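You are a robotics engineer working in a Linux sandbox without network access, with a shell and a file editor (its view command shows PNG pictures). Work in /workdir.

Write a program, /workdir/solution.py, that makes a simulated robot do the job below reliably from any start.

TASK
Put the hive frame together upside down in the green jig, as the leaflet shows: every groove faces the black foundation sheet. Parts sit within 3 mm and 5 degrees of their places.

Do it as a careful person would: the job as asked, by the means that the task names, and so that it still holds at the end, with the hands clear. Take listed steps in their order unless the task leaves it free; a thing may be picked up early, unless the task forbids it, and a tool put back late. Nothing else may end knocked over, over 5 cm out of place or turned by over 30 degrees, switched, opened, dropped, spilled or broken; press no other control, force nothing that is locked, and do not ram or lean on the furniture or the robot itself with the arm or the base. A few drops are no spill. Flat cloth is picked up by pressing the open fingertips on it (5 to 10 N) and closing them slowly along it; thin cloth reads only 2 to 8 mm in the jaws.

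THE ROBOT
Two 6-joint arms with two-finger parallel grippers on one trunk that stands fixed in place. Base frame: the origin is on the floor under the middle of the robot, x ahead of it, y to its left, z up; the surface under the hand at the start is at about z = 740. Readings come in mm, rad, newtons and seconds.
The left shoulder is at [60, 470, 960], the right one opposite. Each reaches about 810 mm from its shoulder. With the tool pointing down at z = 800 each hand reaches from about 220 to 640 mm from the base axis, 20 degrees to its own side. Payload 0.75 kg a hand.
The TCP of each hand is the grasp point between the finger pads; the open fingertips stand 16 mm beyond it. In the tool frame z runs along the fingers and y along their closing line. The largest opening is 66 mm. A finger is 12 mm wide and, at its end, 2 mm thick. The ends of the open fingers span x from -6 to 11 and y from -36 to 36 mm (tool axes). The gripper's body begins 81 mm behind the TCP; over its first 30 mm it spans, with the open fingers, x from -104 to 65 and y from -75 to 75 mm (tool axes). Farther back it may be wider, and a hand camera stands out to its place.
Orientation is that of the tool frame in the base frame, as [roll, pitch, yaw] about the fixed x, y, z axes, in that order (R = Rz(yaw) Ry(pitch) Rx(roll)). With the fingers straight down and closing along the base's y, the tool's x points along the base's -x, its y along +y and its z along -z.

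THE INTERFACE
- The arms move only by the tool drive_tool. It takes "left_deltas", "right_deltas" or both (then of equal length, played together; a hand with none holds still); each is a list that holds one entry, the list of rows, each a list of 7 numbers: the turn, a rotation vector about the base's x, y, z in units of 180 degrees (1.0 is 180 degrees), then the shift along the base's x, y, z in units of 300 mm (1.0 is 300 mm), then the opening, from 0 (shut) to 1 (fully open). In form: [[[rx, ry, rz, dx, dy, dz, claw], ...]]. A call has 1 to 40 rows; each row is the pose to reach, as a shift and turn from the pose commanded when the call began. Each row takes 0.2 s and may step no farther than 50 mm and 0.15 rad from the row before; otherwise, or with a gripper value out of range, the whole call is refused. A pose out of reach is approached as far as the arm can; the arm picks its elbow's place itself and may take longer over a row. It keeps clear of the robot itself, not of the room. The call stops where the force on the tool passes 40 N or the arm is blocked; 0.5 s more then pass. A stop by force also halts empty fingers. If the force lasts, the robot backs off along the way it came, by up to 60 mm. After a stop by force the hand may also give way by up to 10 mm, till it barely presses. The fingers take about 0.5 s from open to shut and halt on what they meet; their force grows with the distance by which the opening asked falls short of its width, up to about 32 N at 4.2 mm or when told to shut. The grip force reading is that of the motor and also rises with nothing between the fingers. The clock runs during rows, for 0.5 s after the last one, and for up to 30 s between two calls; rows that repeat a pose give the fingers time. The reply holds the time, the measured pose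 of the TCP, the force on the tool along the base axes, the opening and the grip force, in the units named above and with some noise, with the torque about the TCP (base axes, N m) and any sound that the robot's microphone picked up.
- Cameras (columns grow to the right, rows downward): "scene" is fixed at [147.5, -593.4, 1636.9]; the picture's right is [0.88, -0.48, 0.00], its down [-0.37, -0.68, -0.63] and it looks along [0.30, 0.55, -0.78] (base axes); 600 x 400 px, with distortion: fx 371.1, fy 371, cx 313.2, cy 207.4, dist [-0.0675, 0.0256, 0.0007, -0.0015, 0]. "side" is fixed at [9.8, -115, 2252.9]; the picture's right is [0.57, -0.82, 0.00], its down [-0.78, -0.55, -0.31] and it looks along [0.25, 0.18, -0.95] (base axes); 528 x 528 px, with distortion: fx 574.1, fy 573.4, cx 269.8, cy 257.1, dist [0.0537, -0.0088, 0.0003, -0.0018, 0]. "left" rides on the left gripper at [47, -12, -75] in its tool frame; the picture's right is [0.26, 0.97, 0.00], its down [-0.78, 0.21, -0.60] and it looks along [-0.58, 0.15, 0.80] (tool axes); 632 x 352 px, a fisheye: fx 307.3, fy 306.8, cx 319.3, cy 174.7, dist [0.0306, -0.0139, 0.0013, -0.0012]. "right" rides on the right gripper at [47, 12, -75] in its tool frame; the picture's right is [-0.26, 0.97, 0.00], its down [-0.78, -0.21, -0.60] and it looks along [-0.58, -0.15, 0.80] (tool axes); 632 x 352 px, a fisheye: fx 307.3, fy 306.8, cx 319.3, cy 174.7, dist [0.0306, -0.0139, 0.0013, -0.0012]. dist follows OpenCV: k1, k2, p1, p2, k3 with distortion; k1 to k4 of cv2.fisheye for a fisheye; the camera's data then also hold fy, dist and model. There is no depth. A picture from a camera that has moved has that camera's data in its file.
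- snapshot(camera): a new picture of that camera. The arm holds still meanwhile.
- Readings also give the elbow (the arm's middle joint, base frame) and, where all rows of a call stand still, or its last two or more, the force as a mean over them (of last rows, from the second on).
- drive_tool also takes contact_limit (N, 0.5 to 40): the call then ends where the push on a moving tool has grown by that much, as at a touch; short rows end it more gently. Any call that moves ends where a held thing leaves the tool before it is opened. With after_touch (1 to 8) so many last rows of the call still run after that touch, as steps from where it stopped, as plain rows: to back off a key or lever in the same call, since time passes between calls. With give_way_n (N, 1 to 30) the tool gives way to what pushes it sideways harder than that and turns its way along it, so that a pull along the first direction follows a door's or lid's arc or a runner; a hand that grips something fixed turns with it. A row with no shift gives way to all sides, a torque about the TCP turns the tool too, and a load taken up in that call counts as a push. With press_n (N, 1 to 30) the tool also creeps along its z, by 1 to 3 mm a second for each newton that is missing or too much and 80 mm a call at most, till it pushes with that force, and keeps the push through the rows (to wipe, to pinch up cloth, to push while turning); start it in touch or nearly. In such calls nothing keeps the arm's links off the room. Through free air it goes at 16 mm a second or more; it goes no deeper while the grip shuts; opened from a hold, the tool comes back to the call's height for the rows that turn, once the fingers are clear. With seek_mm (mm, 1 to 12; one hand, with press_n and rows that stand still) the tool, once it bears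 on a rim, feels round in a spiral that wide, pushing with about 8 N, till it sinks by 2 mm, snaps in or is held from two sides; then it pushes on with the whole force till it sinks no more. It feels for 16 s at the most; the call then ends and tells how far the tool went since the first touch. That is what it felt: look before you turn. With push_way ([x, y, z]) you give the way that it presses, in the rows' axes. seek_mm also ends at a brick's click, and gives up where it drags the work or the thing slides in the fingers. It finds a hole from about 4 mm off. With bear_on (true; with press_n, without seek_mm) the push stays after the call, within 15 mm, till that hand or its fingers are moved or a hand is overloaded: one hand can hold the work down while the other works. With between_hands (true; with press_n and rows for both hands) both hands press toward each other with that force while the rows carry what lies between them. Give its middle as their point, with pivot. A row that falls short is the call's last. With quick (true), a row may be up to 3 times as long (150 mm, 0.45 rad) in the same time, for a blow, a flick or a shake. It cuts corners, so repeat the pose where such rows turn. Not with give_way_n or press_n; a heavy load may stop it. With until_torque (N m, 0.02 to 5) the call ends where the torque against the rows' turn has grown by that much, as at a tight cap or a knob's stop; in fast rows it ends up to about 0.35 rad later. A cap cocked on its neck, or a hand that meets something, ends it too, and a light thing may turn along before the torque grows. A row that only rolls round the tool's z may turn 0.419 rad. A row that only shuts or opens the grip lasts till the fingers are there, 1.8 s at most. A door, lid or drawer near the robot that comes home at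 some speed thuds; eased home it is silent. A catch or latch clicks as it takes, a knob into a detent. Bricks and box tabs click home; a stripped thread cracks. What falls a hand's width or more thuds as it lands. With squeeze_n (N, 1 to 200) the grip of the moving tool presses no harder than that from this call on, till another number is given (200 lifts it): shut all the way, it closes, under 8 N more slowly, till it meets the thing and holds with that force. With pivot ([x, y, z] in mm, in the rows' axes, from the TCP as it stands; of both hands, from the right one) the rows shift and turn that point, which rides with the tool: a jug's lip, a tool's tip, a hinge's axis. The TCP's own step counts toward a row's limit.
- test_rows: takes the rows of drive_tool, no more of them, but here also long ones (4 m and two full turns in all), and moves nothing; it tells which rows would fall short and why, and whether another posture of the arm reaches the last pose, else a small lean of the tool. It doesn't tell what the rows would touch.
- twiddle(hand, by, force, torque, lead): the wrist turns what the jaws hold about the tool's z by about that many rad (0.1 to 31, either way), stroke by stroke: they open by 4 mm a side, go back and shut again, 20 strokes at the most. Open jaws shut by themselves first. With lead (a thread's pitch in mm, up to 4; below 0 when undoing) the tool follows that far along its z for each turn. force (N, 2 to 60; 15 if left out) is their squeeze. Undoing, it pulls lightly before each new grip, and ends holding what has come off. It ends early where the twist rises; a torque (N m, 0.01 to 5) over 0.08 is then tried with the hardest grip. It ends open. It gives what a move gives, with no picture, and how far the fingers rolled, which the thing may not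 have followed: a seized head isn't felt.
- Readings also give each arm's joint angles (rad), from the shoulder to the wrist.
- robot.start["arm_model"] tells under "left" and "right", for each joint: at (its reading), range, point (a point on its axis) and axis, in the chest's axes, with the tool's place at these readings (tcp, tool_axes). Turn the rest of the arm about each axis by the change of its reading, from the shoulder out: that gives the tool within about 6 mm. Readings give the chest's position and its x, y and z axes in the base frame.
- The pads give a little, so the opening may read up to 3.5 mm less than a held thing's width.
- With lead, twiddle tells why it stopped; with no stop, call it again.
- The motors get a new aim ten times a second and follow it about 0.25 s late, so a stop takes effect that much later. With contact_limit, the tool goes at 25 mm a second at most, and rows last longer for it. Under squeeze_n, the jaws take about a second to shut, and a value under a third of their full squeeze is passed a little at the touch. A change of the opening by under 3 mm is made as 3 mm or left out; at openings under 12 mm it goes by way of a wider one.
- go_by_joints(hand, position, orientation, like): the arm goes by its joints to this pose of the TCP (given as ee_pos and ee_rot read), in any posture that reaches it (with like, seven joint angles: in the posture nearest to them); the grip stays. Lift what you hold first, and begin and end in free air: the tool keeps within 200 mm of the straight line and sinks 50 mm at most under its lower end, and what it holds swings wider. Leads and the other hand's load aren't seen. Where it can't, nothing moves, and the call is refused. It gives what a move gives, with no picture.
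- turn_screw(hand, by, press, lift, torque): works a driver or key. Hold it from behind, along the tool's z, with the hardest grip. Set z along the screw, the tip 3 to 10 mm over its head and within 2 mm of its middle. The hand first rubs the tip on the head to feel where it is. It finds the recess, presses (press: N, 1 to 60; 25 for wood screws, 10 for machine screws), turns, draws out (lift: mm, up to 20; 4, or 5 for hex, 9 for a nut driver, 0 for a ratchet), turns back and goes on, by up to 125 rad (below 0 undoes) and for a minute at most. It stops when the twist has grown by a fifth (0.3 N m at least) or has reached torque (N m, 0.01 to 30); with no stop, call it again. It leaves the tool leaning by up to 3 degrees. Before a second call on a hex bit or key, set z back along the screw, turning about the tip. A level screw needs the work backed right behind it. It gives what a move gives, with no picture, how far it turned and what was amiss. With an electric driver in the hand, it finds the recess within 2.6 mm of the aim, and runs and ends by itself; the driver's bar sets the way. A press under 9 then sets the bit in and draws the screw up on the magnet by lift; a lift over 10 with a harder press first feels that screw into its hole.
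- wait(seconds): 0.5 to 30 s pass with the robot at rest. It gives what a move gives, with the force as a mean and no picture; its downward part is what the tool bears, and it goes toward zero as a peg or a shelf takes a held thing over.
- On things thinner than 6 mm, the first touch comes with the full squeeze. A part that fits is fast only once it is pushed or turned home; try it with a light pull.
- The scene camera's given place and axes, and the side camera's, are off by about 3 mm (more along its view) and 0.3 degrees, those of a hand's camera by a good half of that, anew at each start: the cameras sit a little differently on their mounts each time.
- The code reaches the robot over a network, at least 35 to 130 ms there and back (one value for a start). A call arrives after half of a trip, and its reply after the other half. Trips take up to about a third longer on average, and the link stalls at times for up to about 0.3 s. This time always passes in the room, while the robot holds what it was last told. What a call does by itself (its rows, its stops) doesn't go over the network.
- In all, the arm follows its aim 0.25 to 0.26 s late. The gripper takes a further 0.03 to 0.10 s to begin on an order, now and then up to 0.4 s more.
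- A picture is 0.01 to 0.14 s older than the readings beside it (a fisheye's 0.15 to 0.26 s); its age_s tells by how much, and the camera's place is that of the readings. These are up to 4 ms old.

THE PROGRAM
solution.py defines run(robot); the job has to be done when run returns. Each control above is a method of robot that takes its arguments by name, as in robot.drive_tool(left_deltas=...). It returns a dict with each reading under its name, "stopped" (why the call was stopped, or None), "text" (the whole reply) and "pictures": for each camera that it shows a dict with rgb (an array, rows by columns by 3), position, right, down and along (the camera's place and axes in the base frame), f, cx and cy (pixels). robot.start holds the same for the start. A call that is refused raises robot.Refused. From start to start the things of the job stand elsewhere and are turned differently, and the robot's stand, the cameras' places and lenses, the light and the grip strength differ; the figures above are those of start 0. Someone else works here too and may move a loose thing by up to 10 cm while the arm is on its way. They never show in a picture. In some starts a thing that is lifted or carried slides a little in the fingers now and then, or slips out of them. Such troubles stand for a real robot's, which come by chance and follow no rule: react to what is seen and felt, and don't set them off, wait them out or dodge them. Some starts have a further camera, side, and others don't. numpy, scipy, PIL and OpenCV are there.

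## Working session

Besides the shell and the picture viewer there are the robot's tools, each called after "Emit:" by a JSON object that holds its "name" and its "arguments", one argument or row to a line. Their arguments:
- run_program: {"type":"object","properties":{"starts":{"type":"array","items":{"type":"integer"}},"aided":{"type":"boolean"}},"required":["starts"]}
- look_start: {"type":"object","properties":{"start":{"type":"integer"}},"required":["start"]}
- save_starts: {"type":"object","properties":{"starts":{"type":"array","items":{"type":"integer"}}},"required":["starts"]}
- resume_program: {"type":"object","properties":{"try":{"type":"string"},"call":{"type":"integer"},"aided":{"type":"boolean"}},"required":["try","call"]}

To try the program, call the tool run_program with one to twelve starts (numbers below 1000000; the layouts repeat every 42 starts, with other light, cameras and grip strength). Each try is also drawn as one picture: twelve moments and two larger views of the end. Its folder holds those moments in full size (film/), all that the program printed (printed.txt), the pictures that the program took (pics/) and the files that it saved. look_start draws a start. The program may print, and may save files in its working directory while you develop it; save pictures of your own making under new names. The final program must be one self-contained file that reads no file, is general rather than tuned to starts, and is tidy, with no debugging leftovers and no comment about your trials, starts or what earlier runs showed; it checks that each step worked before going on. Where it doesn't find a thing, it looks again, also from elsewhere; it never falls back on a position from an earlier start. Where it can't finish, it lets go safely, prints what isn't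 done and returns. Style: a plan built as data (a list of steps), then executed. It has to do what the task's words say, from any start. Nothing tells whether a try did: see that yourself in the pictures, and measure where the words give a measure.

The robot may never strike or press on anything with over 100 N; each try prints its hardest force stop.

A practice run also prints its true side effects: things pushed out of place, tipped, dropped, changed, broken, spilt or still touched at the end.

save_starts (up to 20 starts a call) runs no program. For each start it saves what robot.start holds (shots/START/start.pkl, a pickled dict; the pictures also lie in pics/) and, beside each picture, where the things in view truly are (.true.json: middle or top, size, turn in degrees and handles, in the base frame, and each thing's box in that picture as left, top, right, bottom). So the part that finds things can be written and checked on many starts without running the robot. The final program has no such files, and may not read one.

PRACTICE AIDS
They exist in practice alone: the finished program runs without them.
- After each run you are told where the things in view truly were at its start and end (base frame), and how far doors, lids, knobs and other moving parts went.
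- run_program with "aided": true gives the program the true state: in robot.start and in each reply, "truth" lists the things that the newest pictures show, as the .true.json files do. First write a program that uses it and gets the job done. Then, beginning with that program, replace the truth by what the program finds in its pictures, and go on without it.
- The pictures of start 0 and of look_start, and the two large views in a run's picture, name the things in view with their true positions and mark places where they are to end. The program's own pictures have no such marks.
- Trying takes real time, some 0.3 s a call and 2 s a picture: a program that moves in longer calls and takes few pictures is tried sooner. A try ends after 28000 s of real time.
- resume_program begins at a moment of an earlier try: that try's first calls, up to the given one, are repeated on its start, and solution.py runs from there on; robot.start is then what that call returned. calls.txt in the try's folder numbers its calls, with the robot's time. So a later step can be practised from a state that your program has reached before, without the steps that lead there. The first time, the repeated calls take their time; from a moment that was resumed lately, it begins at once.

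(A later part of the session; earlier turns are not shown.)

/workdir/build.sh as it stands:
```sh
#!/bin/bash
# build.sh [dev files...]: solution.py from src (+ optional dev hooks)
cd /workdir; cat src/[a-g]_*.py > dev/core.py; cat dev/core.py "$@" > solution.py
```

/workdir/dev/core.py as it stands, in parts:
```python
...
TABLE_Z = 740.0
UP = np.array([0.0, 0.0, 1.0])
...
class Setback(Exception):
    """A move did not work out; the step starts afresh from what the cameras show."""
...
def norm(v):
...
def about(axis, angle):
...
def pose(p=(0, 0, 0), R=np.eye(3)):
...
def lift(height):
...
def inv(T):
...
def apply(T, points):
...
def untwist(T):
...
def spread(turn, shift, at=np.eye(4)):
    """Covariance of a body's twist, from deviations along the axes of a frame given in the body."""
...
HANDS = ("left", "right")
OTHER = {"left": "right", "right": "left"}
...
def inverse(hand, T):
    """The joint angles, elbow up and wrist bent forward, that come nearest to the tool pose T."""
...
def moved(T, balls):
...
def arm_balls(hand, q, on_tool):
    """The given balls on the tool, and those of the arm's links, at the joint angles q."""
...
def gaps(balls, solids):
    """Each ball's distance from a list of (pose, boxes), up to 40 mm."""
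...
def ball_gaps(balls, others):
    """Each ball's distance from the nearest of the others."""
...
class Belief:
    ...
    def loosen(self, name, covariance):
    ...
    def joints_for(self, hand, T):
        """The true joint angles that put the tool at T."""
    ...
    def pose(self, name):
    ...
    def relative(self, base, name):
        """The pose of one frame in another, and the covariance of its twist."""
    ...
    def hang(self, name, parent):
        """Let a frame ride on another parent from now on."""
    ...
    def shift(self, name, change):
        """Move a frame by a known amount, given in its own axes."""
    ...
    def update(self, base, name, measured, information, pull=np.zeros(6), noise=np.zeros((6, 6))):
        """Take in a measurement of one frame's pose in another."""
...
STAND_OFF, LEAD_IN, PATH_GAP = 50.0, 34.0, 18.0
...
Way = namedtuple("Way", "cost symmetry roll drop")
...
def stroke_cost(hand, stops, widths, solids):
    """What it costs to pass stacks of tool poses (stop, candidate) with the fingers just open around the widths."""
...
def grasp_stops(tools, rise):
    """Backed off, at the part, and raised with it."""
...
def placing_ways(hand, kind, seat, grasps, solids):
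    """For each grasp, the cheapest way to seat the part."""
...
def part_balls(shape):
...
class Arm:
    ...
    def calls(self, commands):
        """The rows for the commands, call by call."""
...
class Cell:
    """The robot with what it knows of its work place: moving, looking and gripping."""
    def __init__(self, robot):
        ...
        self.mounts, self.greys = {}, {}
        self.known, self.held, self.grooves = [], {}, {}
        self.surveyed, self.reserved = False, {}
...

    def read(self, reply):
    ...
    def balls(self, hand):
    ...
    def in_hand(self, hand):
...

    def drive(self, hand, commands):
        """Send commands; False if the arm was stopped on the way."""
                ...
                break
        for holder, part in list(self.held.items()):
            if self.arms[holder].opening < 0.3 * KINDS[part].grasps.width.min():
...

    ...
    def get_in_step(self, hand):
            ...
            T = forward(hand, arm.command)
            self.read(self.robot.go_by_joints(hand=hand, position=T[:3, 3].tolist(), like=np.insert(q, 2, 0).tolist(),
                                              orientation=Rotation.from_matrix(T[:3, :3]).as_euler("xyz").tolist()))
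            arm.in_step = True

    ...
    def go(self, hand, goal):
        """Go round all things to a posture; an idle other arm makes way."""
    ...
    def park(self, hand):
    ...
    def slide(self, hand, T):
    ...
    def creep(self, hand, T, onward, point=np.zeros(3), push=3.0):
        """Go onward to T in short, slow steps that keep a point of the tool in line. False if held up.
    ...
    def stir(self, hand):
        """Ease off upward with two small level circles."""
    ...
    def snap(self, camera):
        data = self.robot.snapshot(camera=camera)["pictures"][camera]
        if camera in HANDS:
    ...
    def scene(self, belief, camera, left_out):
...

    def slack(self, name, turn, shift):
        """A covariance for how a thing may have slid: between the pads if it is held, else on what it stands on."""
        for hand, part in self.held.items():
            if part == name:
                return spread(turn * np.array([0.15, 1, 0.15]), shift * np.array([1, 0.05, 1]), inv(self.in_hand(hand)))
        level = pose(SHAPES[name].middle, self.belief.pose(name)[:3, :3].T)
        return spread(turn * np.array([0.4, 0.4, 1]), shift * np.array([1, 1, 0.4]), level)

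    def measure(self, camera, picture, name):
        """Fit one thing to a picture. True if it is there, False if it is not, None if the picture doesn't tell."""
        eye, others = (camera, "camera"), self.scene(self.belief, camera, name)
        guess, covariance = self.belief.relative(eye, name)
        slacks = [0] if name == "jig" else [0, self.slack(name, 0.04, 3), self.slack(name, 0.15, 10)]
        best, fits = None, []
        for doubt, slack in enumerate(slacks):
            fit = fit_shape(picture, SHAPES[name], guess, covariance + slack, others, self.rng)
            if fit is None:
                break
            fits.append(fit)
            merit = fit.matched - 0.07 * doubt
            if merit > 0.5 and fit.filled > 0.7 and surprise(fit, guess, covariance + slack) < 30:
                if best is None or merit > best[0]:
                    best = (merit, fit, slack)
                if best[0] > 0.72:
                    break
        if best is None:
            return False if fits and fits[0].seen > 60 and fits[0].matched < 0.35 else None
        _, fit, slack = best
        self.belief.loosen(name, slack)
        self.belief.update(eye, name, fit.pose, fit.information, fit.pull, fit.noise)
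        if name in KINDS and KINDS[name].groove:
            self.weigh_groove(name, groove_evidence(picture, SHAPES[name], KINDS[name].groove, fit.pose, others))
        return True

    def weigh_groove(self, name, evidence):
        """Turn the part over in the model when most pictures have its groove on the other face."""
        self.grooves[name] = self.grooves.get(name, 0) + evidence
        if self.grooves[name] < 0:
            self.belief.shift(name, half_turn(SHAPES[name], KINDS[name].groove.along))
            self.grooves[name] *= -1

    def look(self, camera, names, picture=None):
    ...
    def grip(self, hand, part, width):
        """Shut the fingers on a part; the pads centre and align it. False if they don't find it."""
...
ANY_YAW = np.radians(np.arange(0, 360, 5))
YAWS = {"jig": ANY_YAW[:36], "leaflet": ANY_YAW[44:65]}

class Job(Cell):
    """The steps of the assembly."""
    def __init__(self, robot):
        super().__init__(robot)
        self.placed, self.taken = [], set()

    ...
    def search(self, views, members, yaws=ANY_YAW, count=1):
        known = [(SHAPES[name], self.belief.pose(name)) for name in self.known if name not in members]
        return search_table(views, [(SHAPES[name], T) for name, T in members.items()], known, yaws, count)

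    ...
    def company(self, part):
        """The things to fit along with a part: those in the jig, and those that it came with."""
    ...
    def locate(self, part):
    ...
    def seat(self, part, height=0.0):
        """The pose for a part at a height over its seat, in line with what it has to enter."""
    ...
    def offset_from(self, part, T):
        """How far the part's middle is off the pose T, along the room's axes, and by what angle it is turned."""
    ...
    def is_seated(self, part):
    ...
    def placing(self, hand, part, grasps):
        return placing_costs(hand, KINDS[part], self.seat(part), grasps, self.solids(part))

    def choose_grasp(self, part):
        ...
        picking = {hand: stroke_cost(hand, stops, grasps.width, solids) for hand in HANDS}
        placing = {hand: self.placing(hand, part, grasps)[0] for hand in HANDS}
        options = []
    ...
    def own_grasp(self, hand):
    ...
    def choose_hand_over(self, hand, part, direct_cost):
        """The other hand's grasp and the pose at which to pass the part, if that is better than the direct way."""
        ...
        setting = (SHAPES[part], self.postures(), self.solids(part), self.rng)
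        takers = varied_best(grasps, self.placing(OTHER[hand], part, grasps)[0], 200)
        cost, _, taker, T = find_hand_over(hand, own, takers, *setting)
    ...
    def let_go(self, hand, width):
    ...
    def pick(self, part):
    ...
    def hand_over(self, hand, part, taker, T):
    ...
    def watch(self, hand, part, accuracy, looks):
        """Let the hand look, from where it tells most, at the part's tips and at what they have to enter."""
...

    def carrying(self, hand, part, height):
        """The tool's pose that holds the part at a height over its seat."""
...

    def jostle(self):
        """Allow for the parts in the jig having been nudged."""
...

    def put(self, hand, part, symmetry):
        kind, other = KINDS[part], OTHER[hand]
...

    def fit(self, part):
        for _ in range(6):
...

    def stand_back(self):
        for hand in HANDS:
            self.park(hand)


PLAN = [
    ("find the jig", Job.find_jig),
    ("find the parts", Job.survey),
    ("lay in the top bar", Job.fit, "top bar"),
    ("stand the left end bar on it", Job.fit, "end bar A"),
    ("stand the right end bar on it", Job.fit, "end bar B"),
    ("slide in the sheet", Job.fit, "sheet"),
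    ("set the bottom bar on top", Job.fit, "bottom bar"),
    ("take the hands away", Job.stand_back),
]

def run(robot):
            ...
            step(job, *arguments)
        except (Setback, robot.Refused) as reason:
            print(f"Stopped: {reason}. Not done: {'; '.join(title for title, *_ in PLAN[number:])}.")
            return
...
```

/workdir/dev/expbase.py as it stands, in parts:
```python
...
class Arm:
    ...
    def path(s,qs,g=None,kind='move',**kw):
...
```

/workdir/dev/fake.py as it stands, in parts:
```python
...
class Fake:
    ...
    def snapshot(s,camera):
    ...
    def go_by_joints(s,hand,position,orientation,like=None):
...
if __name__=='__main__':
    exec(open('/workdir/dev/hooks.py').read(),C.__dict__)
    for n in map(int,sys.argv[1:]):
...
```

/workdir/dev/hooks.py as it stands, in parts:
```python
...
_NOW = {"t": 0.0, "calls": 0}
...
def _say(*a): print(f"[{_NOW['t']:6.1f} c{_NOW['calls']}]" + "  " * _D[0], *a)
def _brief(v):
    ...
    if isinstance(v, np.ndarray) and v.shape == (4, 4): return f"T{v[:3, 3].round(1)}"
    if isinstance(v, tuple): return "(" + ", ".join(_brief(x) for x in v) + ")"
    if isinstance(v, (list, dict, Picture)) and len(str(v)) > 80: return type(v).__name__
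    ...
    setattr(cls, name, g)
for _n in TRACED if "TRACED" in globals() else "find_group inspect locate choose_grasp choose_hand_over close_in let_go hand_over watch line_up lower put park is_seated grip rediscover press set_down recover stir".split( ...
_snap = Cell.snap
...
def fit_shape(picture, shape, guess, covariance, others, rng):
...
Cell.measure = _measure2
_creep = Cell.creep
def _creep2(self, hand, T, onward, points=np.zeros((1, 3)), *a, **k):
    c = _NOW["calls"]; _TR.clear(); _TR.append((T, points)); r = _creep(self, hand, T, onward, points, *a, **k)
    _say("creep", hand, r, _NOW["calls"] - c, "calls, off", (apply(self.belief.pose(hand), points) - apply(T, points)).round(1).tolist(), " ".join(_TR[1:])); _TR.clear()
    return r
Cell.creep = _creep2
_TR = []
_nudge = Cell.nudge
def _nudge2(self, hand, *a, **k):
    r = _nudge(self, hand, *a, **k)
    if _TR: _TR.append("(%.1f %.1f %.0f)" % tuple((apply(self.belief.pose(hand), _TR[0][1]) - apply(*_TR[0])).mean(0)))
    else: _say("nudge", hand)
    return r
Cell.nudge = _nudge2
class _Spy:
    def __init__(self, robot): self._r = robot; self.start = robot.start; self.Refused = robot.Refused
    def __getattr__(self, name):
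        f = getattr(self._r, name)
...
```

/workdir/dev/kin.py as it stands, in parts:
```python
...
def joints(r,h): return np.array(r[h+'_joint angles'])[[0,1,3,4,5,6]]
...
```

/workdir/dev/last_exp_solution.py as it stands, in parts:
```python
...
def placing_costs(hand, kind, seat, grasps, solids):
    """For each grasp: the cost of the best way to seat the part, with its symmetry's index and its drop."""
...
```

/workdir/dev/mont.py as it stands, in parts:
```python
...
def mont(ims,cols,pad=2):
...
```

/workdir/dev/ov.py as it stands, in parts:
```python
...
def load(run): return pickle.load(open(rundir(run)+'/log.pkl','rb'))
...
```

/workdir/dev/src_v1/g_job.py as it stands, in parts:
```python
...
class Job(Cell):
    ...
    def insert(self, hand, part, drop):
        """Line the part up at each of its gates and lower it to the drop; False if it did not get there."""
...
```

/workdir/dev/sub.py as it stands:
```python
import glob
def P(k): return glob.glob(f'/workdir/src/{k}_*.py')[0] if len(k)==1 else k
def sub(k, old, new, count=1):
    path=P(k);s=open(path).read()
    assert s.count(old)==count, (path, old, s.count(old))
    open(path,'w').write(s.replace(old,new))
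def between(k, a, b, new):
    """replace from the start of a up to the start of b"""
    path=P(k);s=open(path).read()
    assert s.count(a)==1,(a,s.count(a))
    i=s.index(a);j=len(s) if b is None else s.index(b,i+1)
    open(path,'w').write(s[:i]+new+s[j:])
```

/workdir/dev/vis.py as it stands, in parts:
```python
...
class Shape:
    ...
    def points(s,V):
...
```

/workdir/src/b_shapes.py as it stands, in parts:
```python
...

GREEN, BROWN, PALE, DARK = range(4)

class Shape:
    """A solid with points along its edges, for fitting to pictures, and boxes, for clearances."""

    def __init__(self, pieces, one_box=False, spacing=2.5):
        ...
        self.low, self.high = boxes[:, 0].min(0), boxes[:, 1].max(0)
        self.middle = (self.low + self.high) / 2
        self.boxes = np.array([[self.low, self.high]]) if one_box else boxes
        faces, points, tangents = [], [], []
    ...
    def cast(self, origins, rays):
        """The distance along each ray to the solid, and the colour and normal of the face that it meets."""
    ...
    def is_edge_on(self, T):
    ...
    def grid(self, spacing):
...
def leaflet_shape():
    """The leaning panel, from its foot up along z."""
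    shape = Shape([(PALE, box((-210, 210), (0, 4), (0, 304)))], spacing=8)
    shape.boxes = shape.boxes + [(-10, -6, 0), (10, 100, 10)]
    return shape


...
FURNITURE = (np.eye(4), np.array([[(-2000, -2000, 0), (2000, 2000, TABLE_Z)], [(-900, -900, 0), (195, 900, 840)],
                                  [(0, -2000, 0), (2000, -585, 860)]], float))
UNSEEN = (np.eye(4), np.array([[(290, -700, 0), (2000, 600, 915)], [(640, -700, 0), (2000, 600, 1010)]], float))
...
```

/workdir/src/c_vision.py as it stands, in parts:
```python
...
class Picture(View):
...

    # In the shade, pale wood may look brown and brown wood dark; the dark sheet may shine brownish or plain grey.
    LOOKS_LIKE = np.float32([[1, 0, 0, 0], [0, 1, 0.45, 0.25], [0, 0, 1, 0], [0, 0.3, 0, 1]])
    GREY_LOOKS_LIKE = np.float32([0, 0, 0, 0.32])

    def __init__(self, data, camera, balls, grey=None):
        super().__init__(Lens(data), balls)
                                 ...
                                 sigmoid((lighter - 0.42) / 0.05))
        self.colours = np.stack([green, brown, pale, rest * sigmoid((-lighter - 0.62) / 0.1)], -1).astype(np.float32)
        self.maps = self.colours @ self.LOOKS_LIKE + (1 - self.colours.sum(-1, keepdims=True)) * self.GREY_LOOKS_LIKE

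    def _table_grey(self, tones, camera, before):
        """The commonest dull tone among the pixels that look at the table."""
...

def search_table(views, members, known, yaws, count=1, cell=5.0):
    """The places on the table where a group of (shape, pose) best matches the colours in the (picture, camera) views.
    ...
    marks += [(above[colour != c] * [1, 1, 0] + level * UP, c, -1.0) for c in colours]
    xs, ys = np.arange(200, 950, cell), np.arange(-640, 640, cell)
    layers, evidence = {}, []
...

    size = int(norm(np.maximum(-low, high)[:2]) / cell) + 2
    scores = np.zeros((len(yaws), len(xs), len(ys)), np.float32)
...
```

View /workdir/view/a.png

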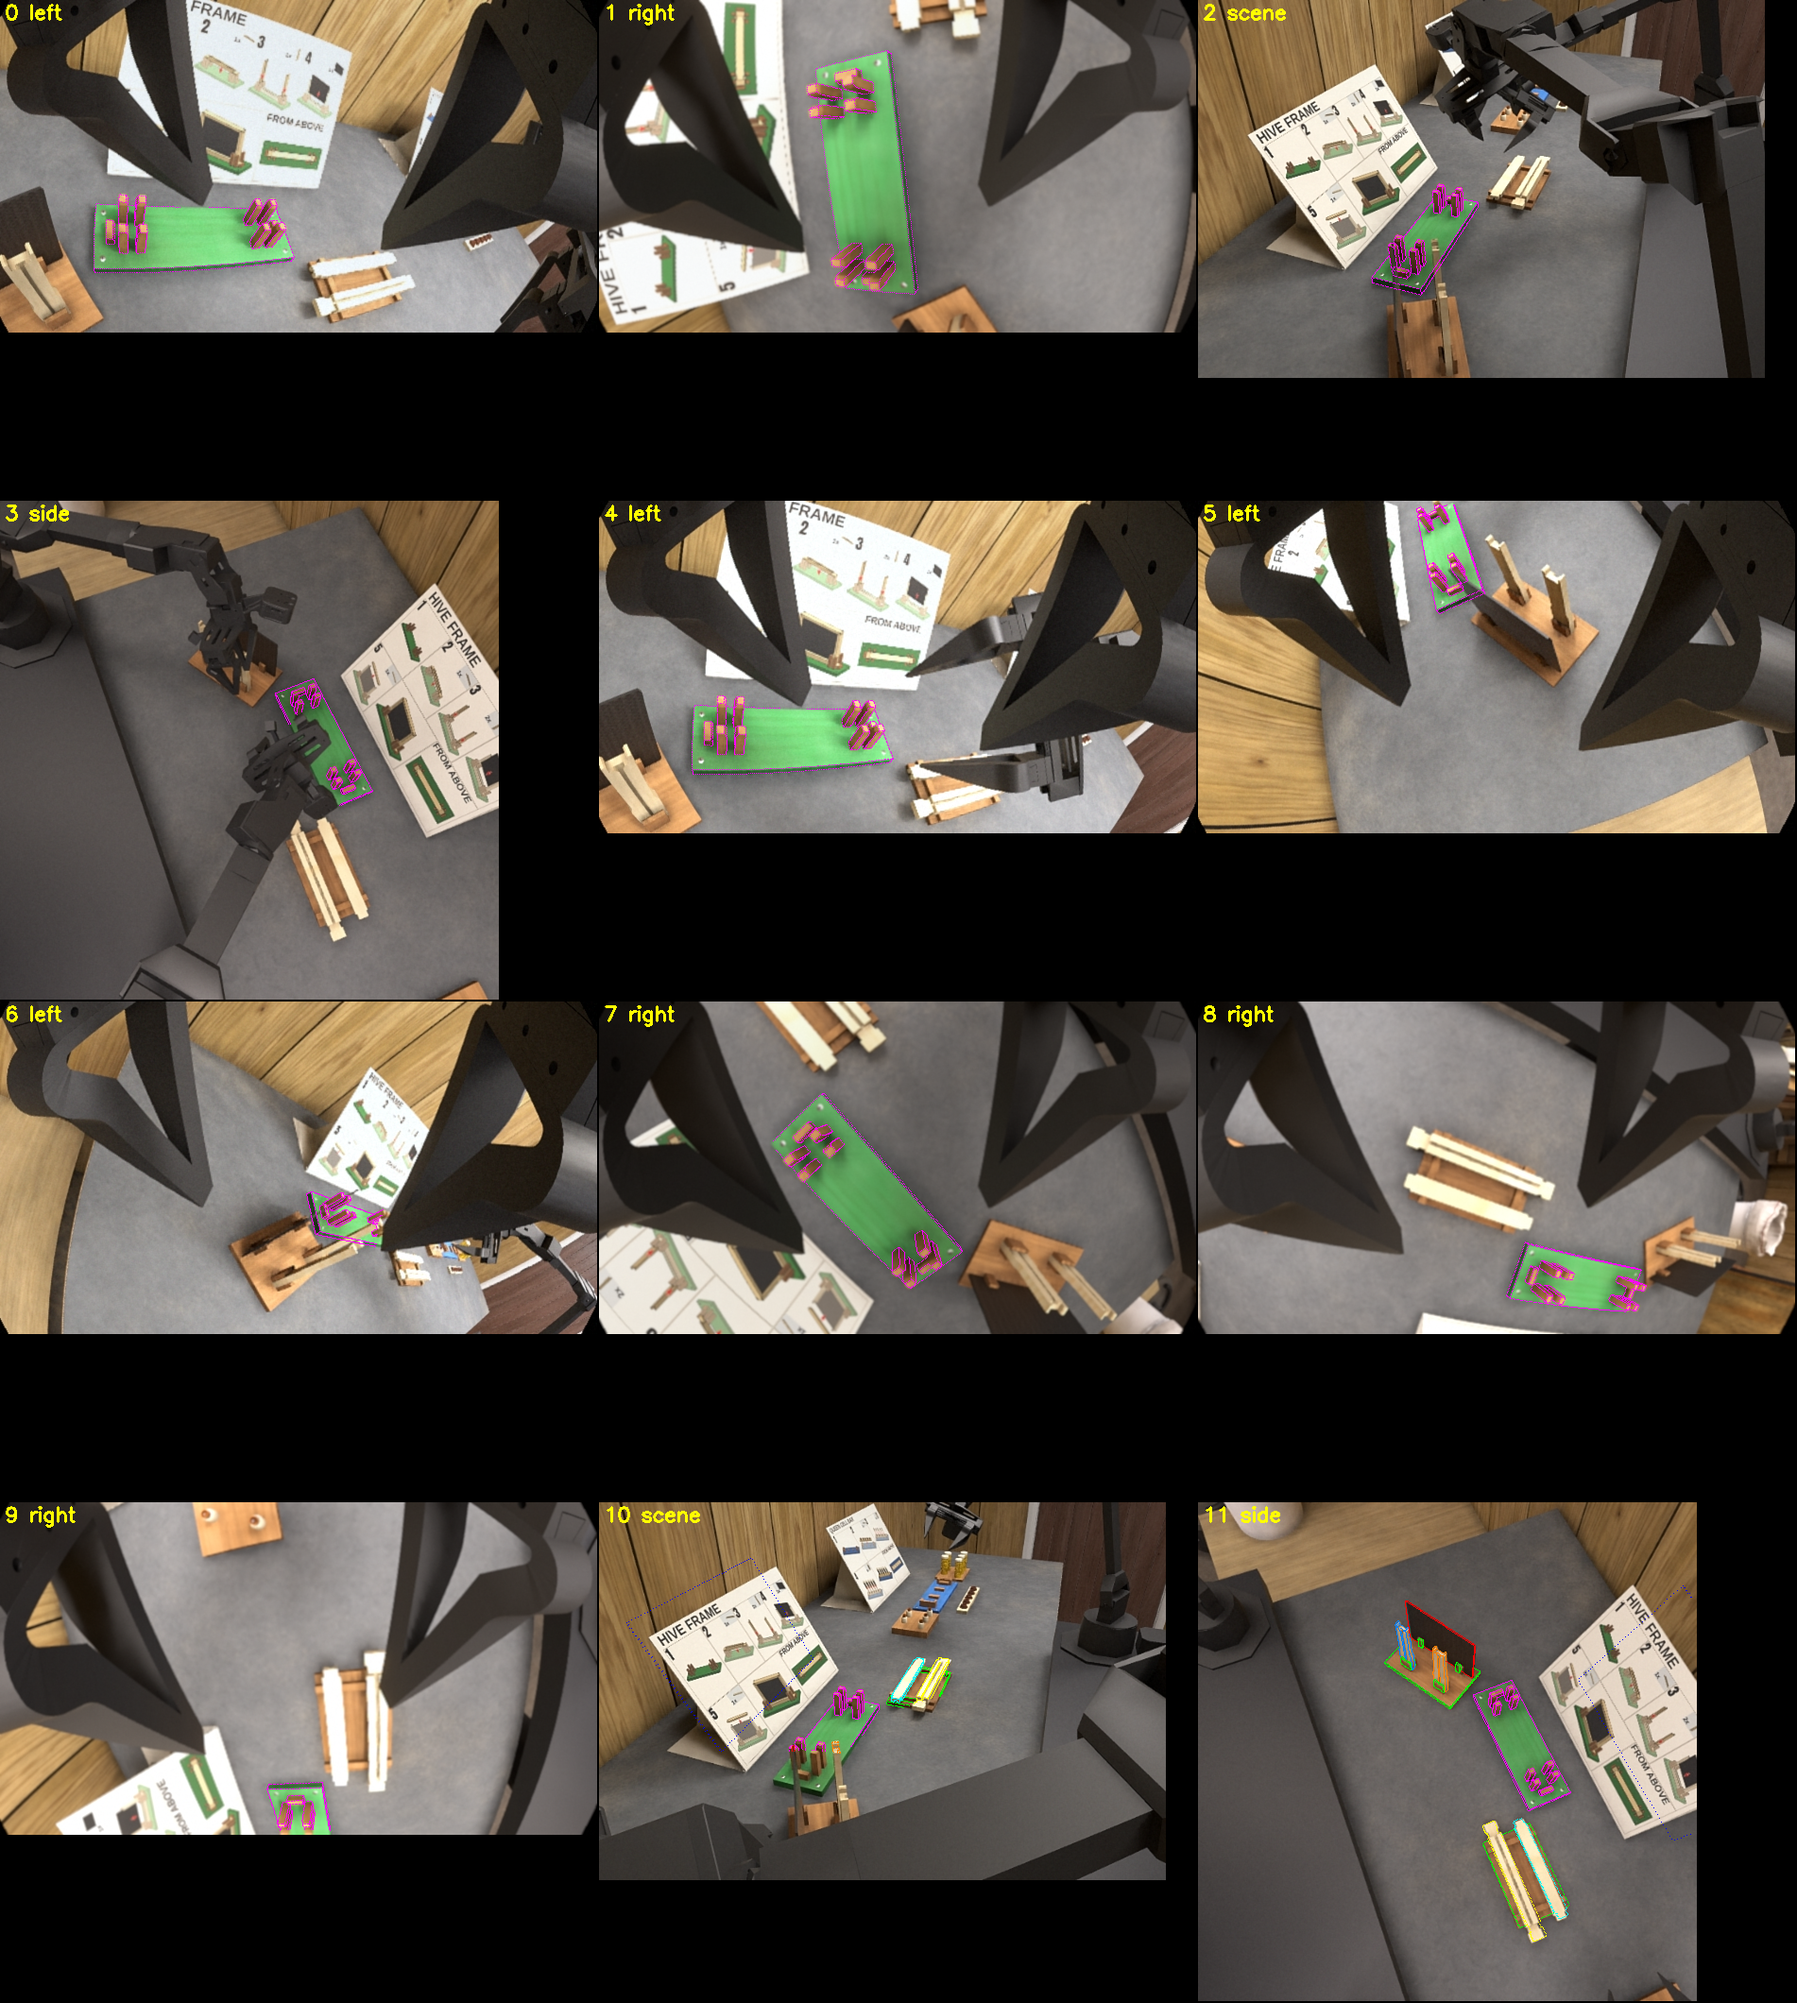

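```bash
cd /workdir; python3 - <<'EOF'
import sys;sys.path.insert(0,'dev')
from sub import *
sub('b','''    """A solid with points along its edges, for fitting to pictures, and boxes, for clearances."""
''','''    """A solid with points along its edges, for fitting to pictures, boxes, for clearances, and a landmark, for searches."""
''')
sub('b','''        self.middle = (self.low + self.high) / 2
''','''        self.middle, self.landmark = (self.low + self.high) / 2, self
''')
sub('b','''    shape.boxes = shape.boxes + [(-10, -6, 0), (10, 100, 10)]
''','''    shape.boxes = shape.boxes + [(-10, -6, 0), (10, 100, 10)]
    shape.landmark = Shape([(PALE, box((-210, 210), (0, 4), (0, 30)))], spacing=30)
''')
sub('b','''[(0, -2000, 0), (2000, -585, 860)]], float))''','''[(0, -2000, 0), (2000, -585, 860)], [(0, -2000, 0), (2000, -495, 765)]], float))''')
sub('g','[(SHAPES[name], T) for name, T in members.items()], known','[(SHAPES[name].landmark, T) for name, T in members.items()], known')
sub('g','"leaflet": ANY_YAW[44:65]}','"leaflet": np.radians(np.arange(-130, -50, 2.5))}')

# measuring
between('f','    def slack(self, name, turn, shift):','    def weigh_groove','''    def slack(self, name, turn, shift):
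        """A covariance for how a thing may have slid: between the pads if it is held, else on what it stands on."""
        for hand, part in self.held.items():
            if part == name:
                return spread(turn * np.array([0.15, 1, 0.15]), shift * np.array([1, 0.05, 1]), inv(self.in_hand(hand)))
        level = pose(SHAPES[name].middle, self.belief.pose(name)[:3, :3].T)
        return spread(turn * np.array([0.3, 0.3, 1]), shift * np.array([1, 1, 0.3 if name in self.placed else 0.1]), level)

    def slacks(self, name):
        """Ever wider allowances for a thing having moved since it was last seen."""
        sizes = [(0.04, 3), (0.15, 10), (0.35, 18)]
        count = 3 if name in self.held.values() else 0 if name == "jig" else 1 if name in self.placed else 2
        return [self.slack(name, *size) for size in sizes[:count]]

    def measure(self, camera, picture, name):
        """Fit one thing to a picture. True if it is there, False if it is not, None if the picture doesn't tell."""
        eye, others = (camera, "camera"), self.scene(self.belief, camera, name)
        guess, covariance = self.belief.relative(eye, name)
        edge_on = SHAPES[name].is_edge_on(guess)
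        if edge_on and self.held.get(camera) == name:
            return None
        best, fits = None, []
        for doubt, slack in enumerate([0] + ([] if edge_on else self.slacks(name))):
            fit = fit_shape(picture, SHAPES[name], guess, covariance + slack, others, self.rng)
            if fit is None:
                break
            fits.append(fit)
            merit = fit.matched - 0.07 * doubt - (0.15 if doubt and fit.seen < 25 else 0)
            if merit > 0.5 and fit.filled > 0.7 and surprise(fit, guess, covariance + slack) < 30:
                if best is None or merit > best[0]:
                    best = (merit, fit, slack)
                if best[0] > 0.72:
                    break
        if best is None:
            return False if fits and fits[0].seen > 60 and fits[0].matched < (0.2 if edge_on else 0.35) else None
        _, fit, slack = best
        self.belief.loosen(name, slack)
        self.belief.update(eye, name, fit.pose, fit.information, fit.pull, fit.noise)
        if name in KINDS and KINDS[name].groove:
            self.weigh_groove(name, groove_evidence(picture, SHAPES[name], KINDS[name].groove, fit.pose, others))
        return True

''')
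sub('f','self.known, self.held, self.grooves = [], {}, {}','self.known, self.placed, self.held, self.grooves = [], [], {}, {}')
sub('g','self.placed, self.taken = [], set()','self.taken = set()')

sub('g','return placing_costs(hand, KINDS[part]','return placing_ways(hand, KINDS[part]')
sub('g','self.placing(hand, part, grasps)[0]','self.placing(hand, part, grasps).cost',2)
sub('g','self.placing(OTHER[hand], part, grasps)[0]','self.placing(OTHER[hand], part, grasps).cost')
between('g','    def carrying(self','    def jostle','''    def carrying(self, hand, part, way, height):
        """The tool's pose that holds the part at a height over its seat."""
        return self.seat(part, height) @ pose(R=about(X, way.roll)) @ inv(self.in_hand(hand))

    def descend(self, hand, part, way, height, push=3.0):
        tips = apply(self.in_hand(hand), KINDS[part].tips)
        return self.creep(hand, self.carrying(hand, part, way, height), -UP, tips.mean(0), push)

    def height(self, part):
        tips = KINDS[part].tips
        return (apply(self.belief.pose(part), tips) - apply(self.seat(part), tips))[:, Z].max()

    def lower(self, hand, part, way):
        """Line the part up under the eyes of both hands and lower it, stirring where it catches. False if it won't go."""
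        kind = KINDS[part]
        self.descend(hand, part, way, kind.gate + 9)
        self.belief.loosen(part, self.slack(part, 0.003, 0.2))
        for camera in HANDS:
            self.look(camera, self.company(part))
        for push in (3, 5, 8):
            arrived = self.descend(hand, part, way, way.drop, push)
            self.belief.loosen(part, self.slack(part, 0.015, 1))
            self.jostle()
            self.look(hand, self.company(part))
            self.watch(OTHER[hand], part, 1.0, 2)
            if self.height(part) < max(way.drop + 4.5, kind.caught if push > 3 or arrived else 0):
                return True
            if not arrived:
                self.stir(hand)
        return False

''')
between('g','    def put(self','    def fit(self','''    def put(self, hand, part, way):
        kind, other = KINDS[part], OTHER[hand]
        self.belief.shift(part, kind.symmetries[int(way.symmetry)])
        stops = grasp_stops(self.carrying(hand, part, way, 0), kind.gate + LEAD_IN)
        self.reserved = {hand: arm_balls(hand, inverse(hand, stops), self.load(hand)).reshape(-1, 4)}
        if ball_gaps(self.balls(other), self.reserved[hand]).min() < 30:
            self.park(other)
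        self.go(hand, self.belief.joints_for(hand, self.carrying(hand, part, way, kind.gate + LEAD_IN)))
        self.belief.loosen(part, self.slack(part, 0.04, 2))
        self.look(hand, self.company(part))
        if not self.watch(other, part, 0.45, 4):
            raise Setback(f"the {part} was not seen in the {hand} hand")
        way = pick_out(placing_ways(hand, kind._replace(symmetries=[np.eye(4)]), self.seat(part), self.own_grasp(hand),
                                    self.solids(part)), 0)
        if not np.isfinite(way.cost):
            raise Setback(f"the {part} has slid too far in the {hand} hand")
        if not self.lower(hand, part, way):
            self.slide(hand, self.carrying(hand, part, way, kind.gate + LEAD_IN))
            raise Setback(f"the {part} did not go in")
        fall, width = max(self.height(part), 0), self.release(hand)
        self.belief.shift(part, inv(self.belief.pose(part)) @ self.seat(part))
        self.belief.loosen(part, spread(0.02 + 0.0005 * fall, (1.5, 1.5, 2 + 0.5 * fall)))
        self.let_go(hand, width)
        self.reserved = {}
        self.jostle()
        self.look(hand, self.company(part))
        if not self.watch(other, part, 0.5, 3):
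            raise Setback(f"the {part} was not seen in its seat")

    def release(self, hand):
        """Take the part as no longer riding on the hand; gives the width of the grip."""
        width = self.own_grasp(hand).width[0]
        self.belief.hang(self.held.pop(hand), None)
        return width

    def set_down(self, hand):
        """Lay what the hand holds on a free spot of the table, as flat as the grip allows."""
        part, own, count = self.held[hand], self.own_grasp(hand), 3000
        shape, solids = SHAPES[part], self.solids(part)
        lying = np.array([T @ half_turn(shape, axis) for T in lying_poses(shape) for axis in (X, Y, Z)])
        tilts = self.rng.normal(size=(count, 3)) * self.rng.choice([0, 0.1, 0.3, 0.6], (count, 1)) * [1, 1, 0]
        spots = self.rng.uniform((290, -420, 0), (520, 420, 0), (count, 3))
        T = (pose(spots, about(Z, self.rng.uniform(0, 2 * np.pi, count)) @ Rotation.from_rotvec(tilts).as_matrix())
             @ lying[self.rng.integers(len(lying), size=count)])
        T = lift(TABLE_Z + 1 - apply(T, shape.grid(1e3))[..., Z].min(1)) @ T
        cost = stroke_cost(hand, grasp_stops(T @ own.tool, STAND_OFF), np.repeat(own.width, count), solids)
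        cost += 0.1 * apply(T, [shape.middle])[:, 0, Z]
        cost += 0.1 * (40 - gaps(moved(lift(40) @ T, part_balls(shape)), solids).min(1))
        cost += 0.2 * (40 - gaps(moved(T, part_balls(shape)), solids[1:]).min(1))
        if not np.isfinite(cost.min()):
            raise Setback(f"there is no room to lay down the {part}")
        tool = T[cost.argmin()] @ own.tool[0]
        self.go(hand, self.belief.joints_for(hand, lift(STAND_OFF) @ tool))
        self.creep(hand, tool, -UP)
        self.let_go(hand, self.release(hand))
        self.belief.loosen(part, spread(0.1, 5))

    def bring(self, part):
        """Get the part from wherever it is into its seat."""
        if not self.held:
            self.locate(part)
            if self.is_seated(part):
                return
            self.pick(part)
        for _ in range(3):
            hand, = self.held
            way = pick_out(self.placing(hand, part, self.own_grasp(hand)), 0)
            passing = self.choose_hand_over(hand, part, way.cost)
            if passing:
                self.hand_over(hand, part, *passing)
            elif np.isfinite(way.cost):
                self.put(hand, part, way)
                return
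        if part != "sheet":
            self.set_down(*self.held)
        raise Setback(f"no hand can take the {part} to its seat")

''')
between('g','    def stand_back','PLAN = [','''    def stand_back(self):
        for hand in HANDS:
            self.park(hand)

    def give_up(self):
        """Lay down what is held and take the hands away, as far as that works."""
        self.reserved = {}
        for step, hand in [(self.set_down, hand) for hand in self.held] + [(self.park, hand) for hand in HANDS]:
            try:
                step(hand)
            except Setback as setback:
                print(f"While giving up: {setback}")


''')
sub('g','''        except (Setback, robot.Refused) as reason:
''','''        except Setback as reason:
            job.give_up()
''')
between('f','    def drive(self','        for holder, part in','''    def order(self, control, **arguments):
        try:
            return getattr(self.robot, control)(**arguments)
        except self.robot.Refused as refusal:
            for arm in self.arms.values():
                arm.in_step = False
            raise Setback(f"{control} was refused: {refusal}") from None

    def drive(self, hand, commands):
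        """Send commands; False if the arm was stopped on the way."""
        arm, arrived = self.arms[hand], True
        for rows in arm.calls(commands):
            reply = self.order("drive_tool", **{hand + "_deltas": [rows]})
            self.read(reply)
            if reply["stopped"] or "out of reach" in reply["text"]:
                arm.command, arm.in_step, arrived = self.belief.joints[hand], False, False
                break
''')
sub('f','''            self.read(self.robot.go_by_joints(hand=hand, position=T[:3, 3].tolist(), like=np.insert(q, 2, 0).tolist(),
                                              orientation=''','''            self.read(self.order("go_by_joints", hand=hand, position=T[:3, 3].tolist(), like=np.insert(q, 2, 0).tolist(),
                                 orientation=''')
sub('f','self.robot.snapshot(camera=camera)','self.order("snapshot", camera=camera)')

H='dev/hooks.py'
between(H,'_creep = Cell.creep','class _Spy','''_creep = Cell.creep
def _off(self, hand, T, point): return ((self.belief.pose(hand) - T) @ np.r_[point, 1])[:3]
def _creep2(self, hand, T, onward, point=np.zeros(3), *a, **k):
    c = _NOW["calls"]; _TR.clear(); _TR.append((T, point))
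    try: r = _creep(self, hand, T, onward, point, *a, **k)
    finally: tr = _TR[1:]; _TR.clear()
    _say("creep", hand, r, "q3 %.2f" % self.belief.joints[hand][2], "turn", np.degrees(untwist(self.belief.pose(hand) @ inv(T))[:3]).round(1), " ".join(tr[-14:]))
    return r
Cell.creep = _creep2
_TR = []
_follow = Cell.follow
def _follow2(self, hand, *a, **k):
    r = _follow(self, hand, *a, **k)
    if _TR: _TR.append("(%.1f %.1f %.0f)" % tuple(_off(self, hand, *_TR[0])))
    return r
Cell.follow = _follow2
''')
sub(H,'line_up lower put park is_seated grip rediscover press set_down recover stir','lower put park is_seated grip rediscover set_down stir height give_up')
sub(H,'''    if isinstance(v, tuple)''','''    if isinstance(v, Way): return "Way(c=%.2f s=%.0f roll=%.2f drop=%.0f)" % v
    if isinstance(v, float): return f"{v:.1f}"
    if isinstance(v, tuple)''')
sub(H,'''for _n in TRACED''','''_seated = Job.is_seated
def _seated2(self, part):
    s, t = self.offset_from(part, self.seat(part)); r = _seated(self, part)
    if norm(s) < 60: _say("seated?", part, r, s.round(1), "%.1f deg" % np.degrees(t))
    return r
Job.is_seated = _seated2
for _n in TRACED''')
sub(H,'park is_seated grip','park grip')
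EOF
./build.sh dev/hooks.py; cat > dev/lf.py <<'EOF'
import sys;sys.path.insert(0,'/workdir/dev')
from ov import *
for run in sys.argv[1:]:
    L=load(run);n=next(i for i,e in enumerate(L) if 'leaflet' in e['known'])
    views=[(Picture(e['data'],e['eye'],e['balls'],e['grey']),e['eye']) for e in L[4:n+2] ]
    jig=L[n]['eye']@L[n]['before']['jig'][0]
    for sh in (SHAPES['leaflet'],SHAPES['leaflet'].landmark):
        r=search_table(views,[(sh,GROUPS['leaflet']['leaflet'])],[(SHAPES['jig'],jig)],YAWS['leaflet'],2)
        print(run,[(round(float(s),2),T[:2,3],round(np.degrees(np.arctan2(T[1,0],T[0,0])),1)) for s,T in r])
    e=L[-1];T=e['eye']@e['before']['leaflet'][0];print('  final',T[:2,3].round(),round(np.degrees(np.arctan2(T[1,0],T[0,0])),1))
EOF
python3 dev/lf.py 15_0 15_5 15_7; grep -h -A3 leaflet shots/{0,5,7}/pics/000_scene.true.json | head -40
```

```text
15_0 [(0.57, array([705.,  10.]), np.float64(-85.0)), (0.55, array([795.,  25.]), np.float64(-92.5))]
15_0 [(0.39, array([930., 110.]), np.float64(-90.0)), (0.37, array([930., 155.]), np.float64(-90.0))]
  final [707.  33.] -83.4
15_5 [(0.51, array([ 800., -160.]), np.float64(-90.0)), (0.51, array([ 800., -255.]), np.float64(-87.5))]
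15_5 [(0.38, array([ 930., -180.]), np.float64(-90.0)), (0.38, array([ 930., -240.]), np.float64(-90.0))]
  final [ 795. -140.] -90.0
15_7 [(0.56, array([675.,  90.]), np.float64(-80.0)), (0.52, array([680.,  40.]), np.float64(-80.0))]
15_7 [(0.37, array([ 930., -440.]), np.float64(-90.0)), (0.35, array([ 930., -390.]), np.float64(-90.0))]
  final [676.  98.] -81.8
```

```bash
cd /workdir; python3 - <<'EOF'
import sys;sys.path.insert(0,'dev')
from sub import *
sub('b',"boxes, for clearances, and a landmark, for searches.","and boxes, for clearances.")
sub('b','self.middle, self.landmark = (self.low + self.high) / 2, self','self.middle = (self.low + self.high) / 2')
sub('b','''    shape.landmark = Shape([(PALE, box((-210, 210), (0, 4), (0, 30)))], spacing=30)
''','')
sub('b','Shape([(PALE, box((-210, 210), (0, 4), (0, 304)))]','Shape([(WHITE, box((-210, 210), (0, 4), (0, 304)))]')
sub('b','GREEN, BROWN, PALE, DARK = range(4)','GREEN, BROWN, PALE, DARK, WHITE = range(5)')
sub('g','SHAPES[name].landmark','SHAPES[name]')
between('c','    # In the shade','    def __init__(self, data, camera','''    # In the shade, pale wood may look brown and brown wood dark; the dark sheet may shine brownish or plain grey.
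    LOOKS_LIKE = np.float32([[1, 0, 0, 0, 0], [0, 1, 0.45, 0.25, 0], [0, 0, 1, 0, 0], [0, 0.3, 0, 1, 0], [0, 0, 0, 0, 1]])

''')
between('c','        self.colours = np.stack([green','    def _table_grey','''        dark = rest * sigmoid((-lighter - 0.62) / 0.1)
        white = rest * sigmoid((lighter - 0.3) / 0.06) * sigmoid((0.22 - yellower) / 0.04)
        self.colours = np.stack([green, brown, pale, dark, white], -1).astype(np.float32)
        self.maps = self.colours @ self.LOOKS_LIKE
        self.maps[..., DARK] += 0.32 * np.maximum(rest - pale - dark, 0)

''')
EOF
grep -n "sample(\|GaussianBlur\|range(4)" src/c_vision.py
```

```text
8:def sample(image, uv):
81:        self.smooth = cv2.GaussianBlur(data["rgb"].astype(np.float32), (0, 0), 0.65)
159:    strips = [sample(picture.smooth, line + k * beside) for k in (-1, 0, 1)]
162:    own = sample(picture.maps, line)[np.arange(len(line)), :, edges.colour]
201:        maps = cv2.GaussianBlur(picture.maps, (0, 0), blur)
203:        contrast = sample(maps, uv - (1.5 + blur) * rim.outward) - sample(maps, uv + (1.5 + blur) * rim.outward)
289:            light = np.log(sample(picture.smooth, uv[seen]).mean(-1) + 6)
318:        masks = np.column_stack([free] + [explained != c for c in range(4)]).reshape(uv.shape[:2] + (5,))
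328:                seen = (lens.shows(uv) * (local[..., Z] > 5) * sample(free, uv))[..., None]
329:                total, seen_by = total + seen * sample(maps, uv), seen_by + seen
```

```bash
cd /workdir; python3 - <<'EOF'
import sys;sys.path.insert(0,'dev')
from sub import *
sub('c','''        masks = np.column_stack([free] + [explained != c for c in range(4)]).reshape(uv.shape[:2] + (5,))
''','''        masks = np.column_stack([free] + [~np.isin(explained, (c, WHITE)) for c in range(5)]).reshape(*uv.shape[:2], 6)
''')
sub('dev/lf.py',"(SHAPES['leaflet'],SHAPES['leaflet'].landmark)","(SHAPES['leaflet'],)")
EOF
./build.sh dev/hooks.py; python3 dev/lf.py 15_0 15_5 15_7; cat > dev/wh.py <<'EOF'
import sys;sys.path.insert(0,'/workdir/dev')
from ov import *
ims=[]
for run in sys.argv[1:]:
    L=load(run)
    for e in (L[0],L[7],L[10]):
        p=Picture(e['data'],e['eye'],e['balls'],e['grey'])
        im=e['data']['rgb'][:,:,::-1].astype(float);w=p.colours[...,WHITE:];im=im*(1-w)+w*[255,0,0]
        ims.append(cv2.resize(im.astype(np.uint8),(480,290)))
cv2.imwrite('view/a.png',mont(ims,3))
EOF
python3 dev/wh.py 15_0 15_5 15_7
```

```text
15_0 [(0.51, array([705.,  20.]), np.float64(-82.5)), (0.49, array([750.,  25.]), np.float64(-130.0))]
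  final [707.  33.] -83.4
15_5 [(0.55, array([ 805., -180.]), np.float64(-87.5)), (0.54, array([ 795., -135.]), np.float64(-90.0))]
  final [ 795. -140.] -90.0
15_7 [(0.49, array([675.,  90.]), np.float64(-80.0)), (0.49, array([720., 100.]), np.float64(-122.5))]
  final [676.  98.] -81.8
```

View /workdir/view/a.png

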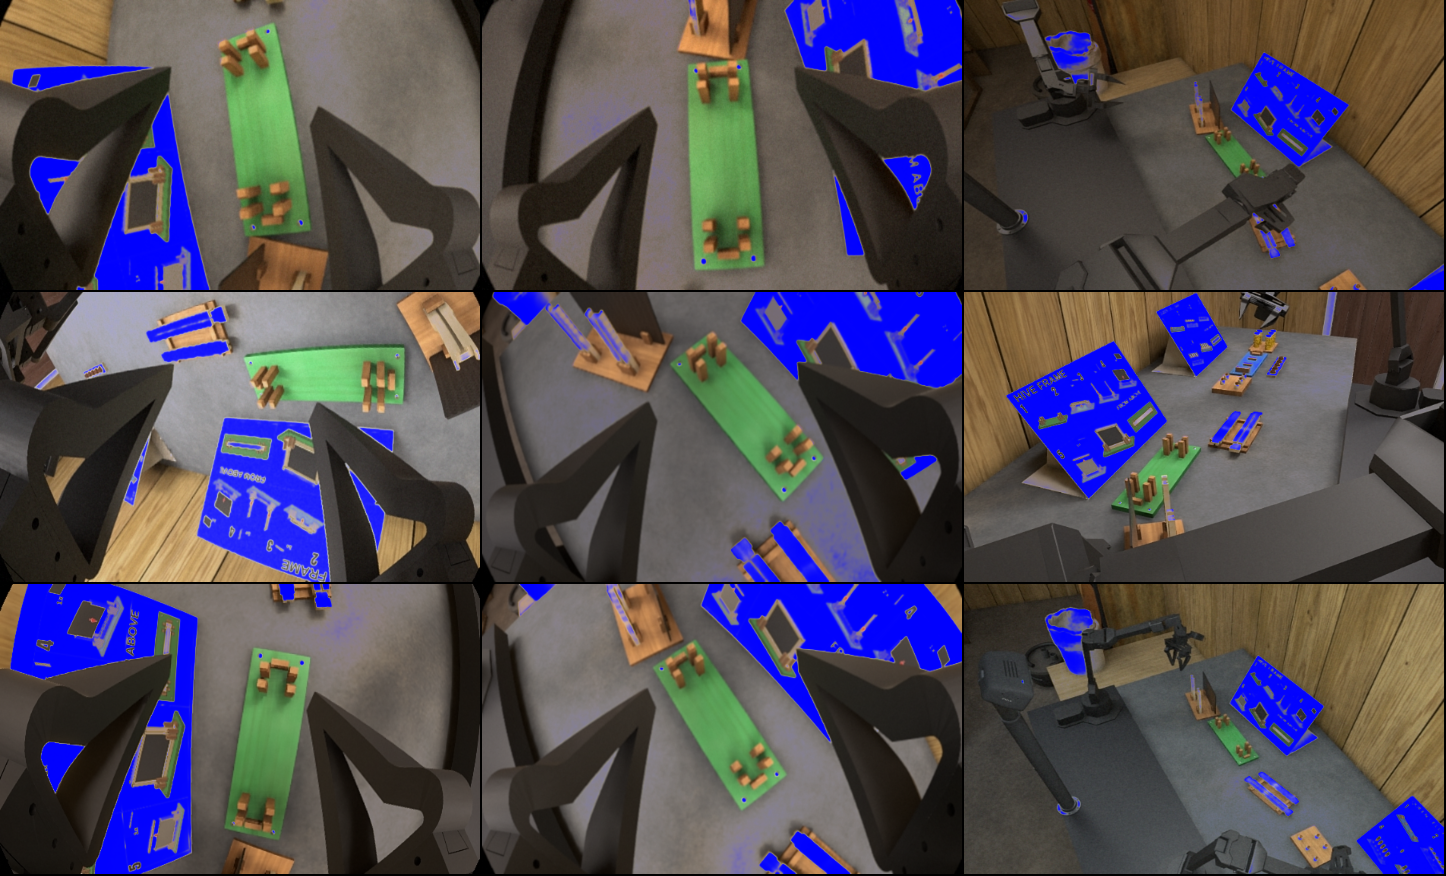

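```bash
cd /workdir; python3 - <<'EOF'
import sys;sys.path.insert(0,'dev')
from sub import *
between('c','def search_table(','    xs, ys = np.arange(200','''def colour_marks(members):
    """Sets of (points, colour, weight) where a group of (shape, pose) shows a colour or, weighted below zero, doesn't."""
    tall = [(shape, T) for shape, T in members if np.ptp(apply(T, shape.grid(1e3))[:, Z]) > 100]
    marks = []
    for shape, T in tall:
        grid, size = shape.grid(min(shape.high - shape.low).clip(12, 12)) - shape.middle, shape.high - shape.low
        rim = grid[(np.abs(grid) > size / 2 - 1)[:, size > 20].any(1)]
        beside = apply(T, rim * (1 + 30 * (size > 20) / size) + shape.middle)
        marks += [(apply(T, 0.9 * grid + shape.middle), shape.colours[0], 1 / len(tall)),
                  (beside, shape.colours[0], -0.7 / len(tall))]
    if len(tall) < len(members):
        corners = np.vstack([apply(T, shape.grid(1e3)) for shape, T in members])
        low, high = corners.min(0) - 15, corners.max(0) + 15
        step = max(5.0, np.sqrt((high - low)[:2].prod() / 900))
        above = box(np.arange(low[X], high[X], step), np.arange(low[Y], high[Y], step), (500,))
        depth, colour, _, _ = cast(members, np.tile(-UP, (len(above), 1)), above)
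        level = min(20.0, corners[:, Z].max()) * 0.7
        for c in set(colour) - {-1}:
            marks += [(above[colour == c] - np.outer(depth[colour == c], UP), c, 1.0),
                      (above[colour != c] * [1, 1, 0] + level * UP, c, -1.0)]
    return marks


def search_table(views, members, known, yaws, count=1, cell=5.0):
    """The places on the table where a group of (shape, pose) best matches the colours in the (picture, camera) views.

    What the known things explain does not count. Gives (score up to 1, pose of the group) for the best places.
    """
    marks = colour_marks(members)
''')
sub('c','shape.grid(min(shape.high - shape.low).clip(12, 12))','shape.grid(12)')
sub('c','size = int(norm(np.maximum(-low, high)[:2]) / cell) + 2','size = int(max(norm(points[:, :2]).max() for points, _, _ in marks) / cell) + 2')
open('dev/lf.py','w').write('''import sys;sys.path.insert(0,'/workdir/dev')
from ov import *
for run in sys.argv[1:]:
    L=load(run);n=next(i for i,e in enumerate(L) if 'leaflet' in e['known'])
    views=[(Picture(e['data'],e['eye'],e['balls'],e['grey']),e['eye']) for e in L[4:n+2] ]
    known=[(SHAPES['jig'],L[n]['eye']@L[n]['before']['jig'][0])]
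    for g in ('leaflet','rest','rack'):
        mem=[(SHAPES[k],T) for k,T in GROUPS[g].items()]
        r=search_table(views,mem,known,YAWS.get(g,ANY_YAW),2);known+=[(s,r[0][1]@T) for s,T in mem]
        e=L[n+4];T=e['eye']@e['before'][g][0]
        print(run,g,[(round(float(s),2),T[:2,3].tolist(),round(float(np.degrees(np.arctan2(T[1,0],T[0,0]))),1)) for s,T in r],'  later',T[:2,3].round(),round(np.degrees(np.arctan2(T[1,0],T[0,0])),1))
''')
EOF
./build.sh dev/hooks.py; python3 dev/lf.py 15_0 15_5 15_7
```

```text
15_0 leaflet [(0.7, [700.0, 25.0], -85.0), (0.6, [745.0, 20.0], -70.0)]   later [708.  33.] -83.3
15_0 rest [(0.51, [490.0, -325.0], -100.0), (0.37, [480.0, -375.0], 75.0)]   later [ 489. -327.] -101.9
15_0 rack [(0.36, [555.0, 240.0], -105.0), (0.27, [500.0, 255.0], 75.0)]   later [555. 240.] -105.0Traceback (most recent call last):
  File "/workdir/dev/lf.py", line 10, in <module>
    e=L[n+4];T=e['eye']@e['before'][g][0]
      ~^^^^^
IndexError: list index out of range
```

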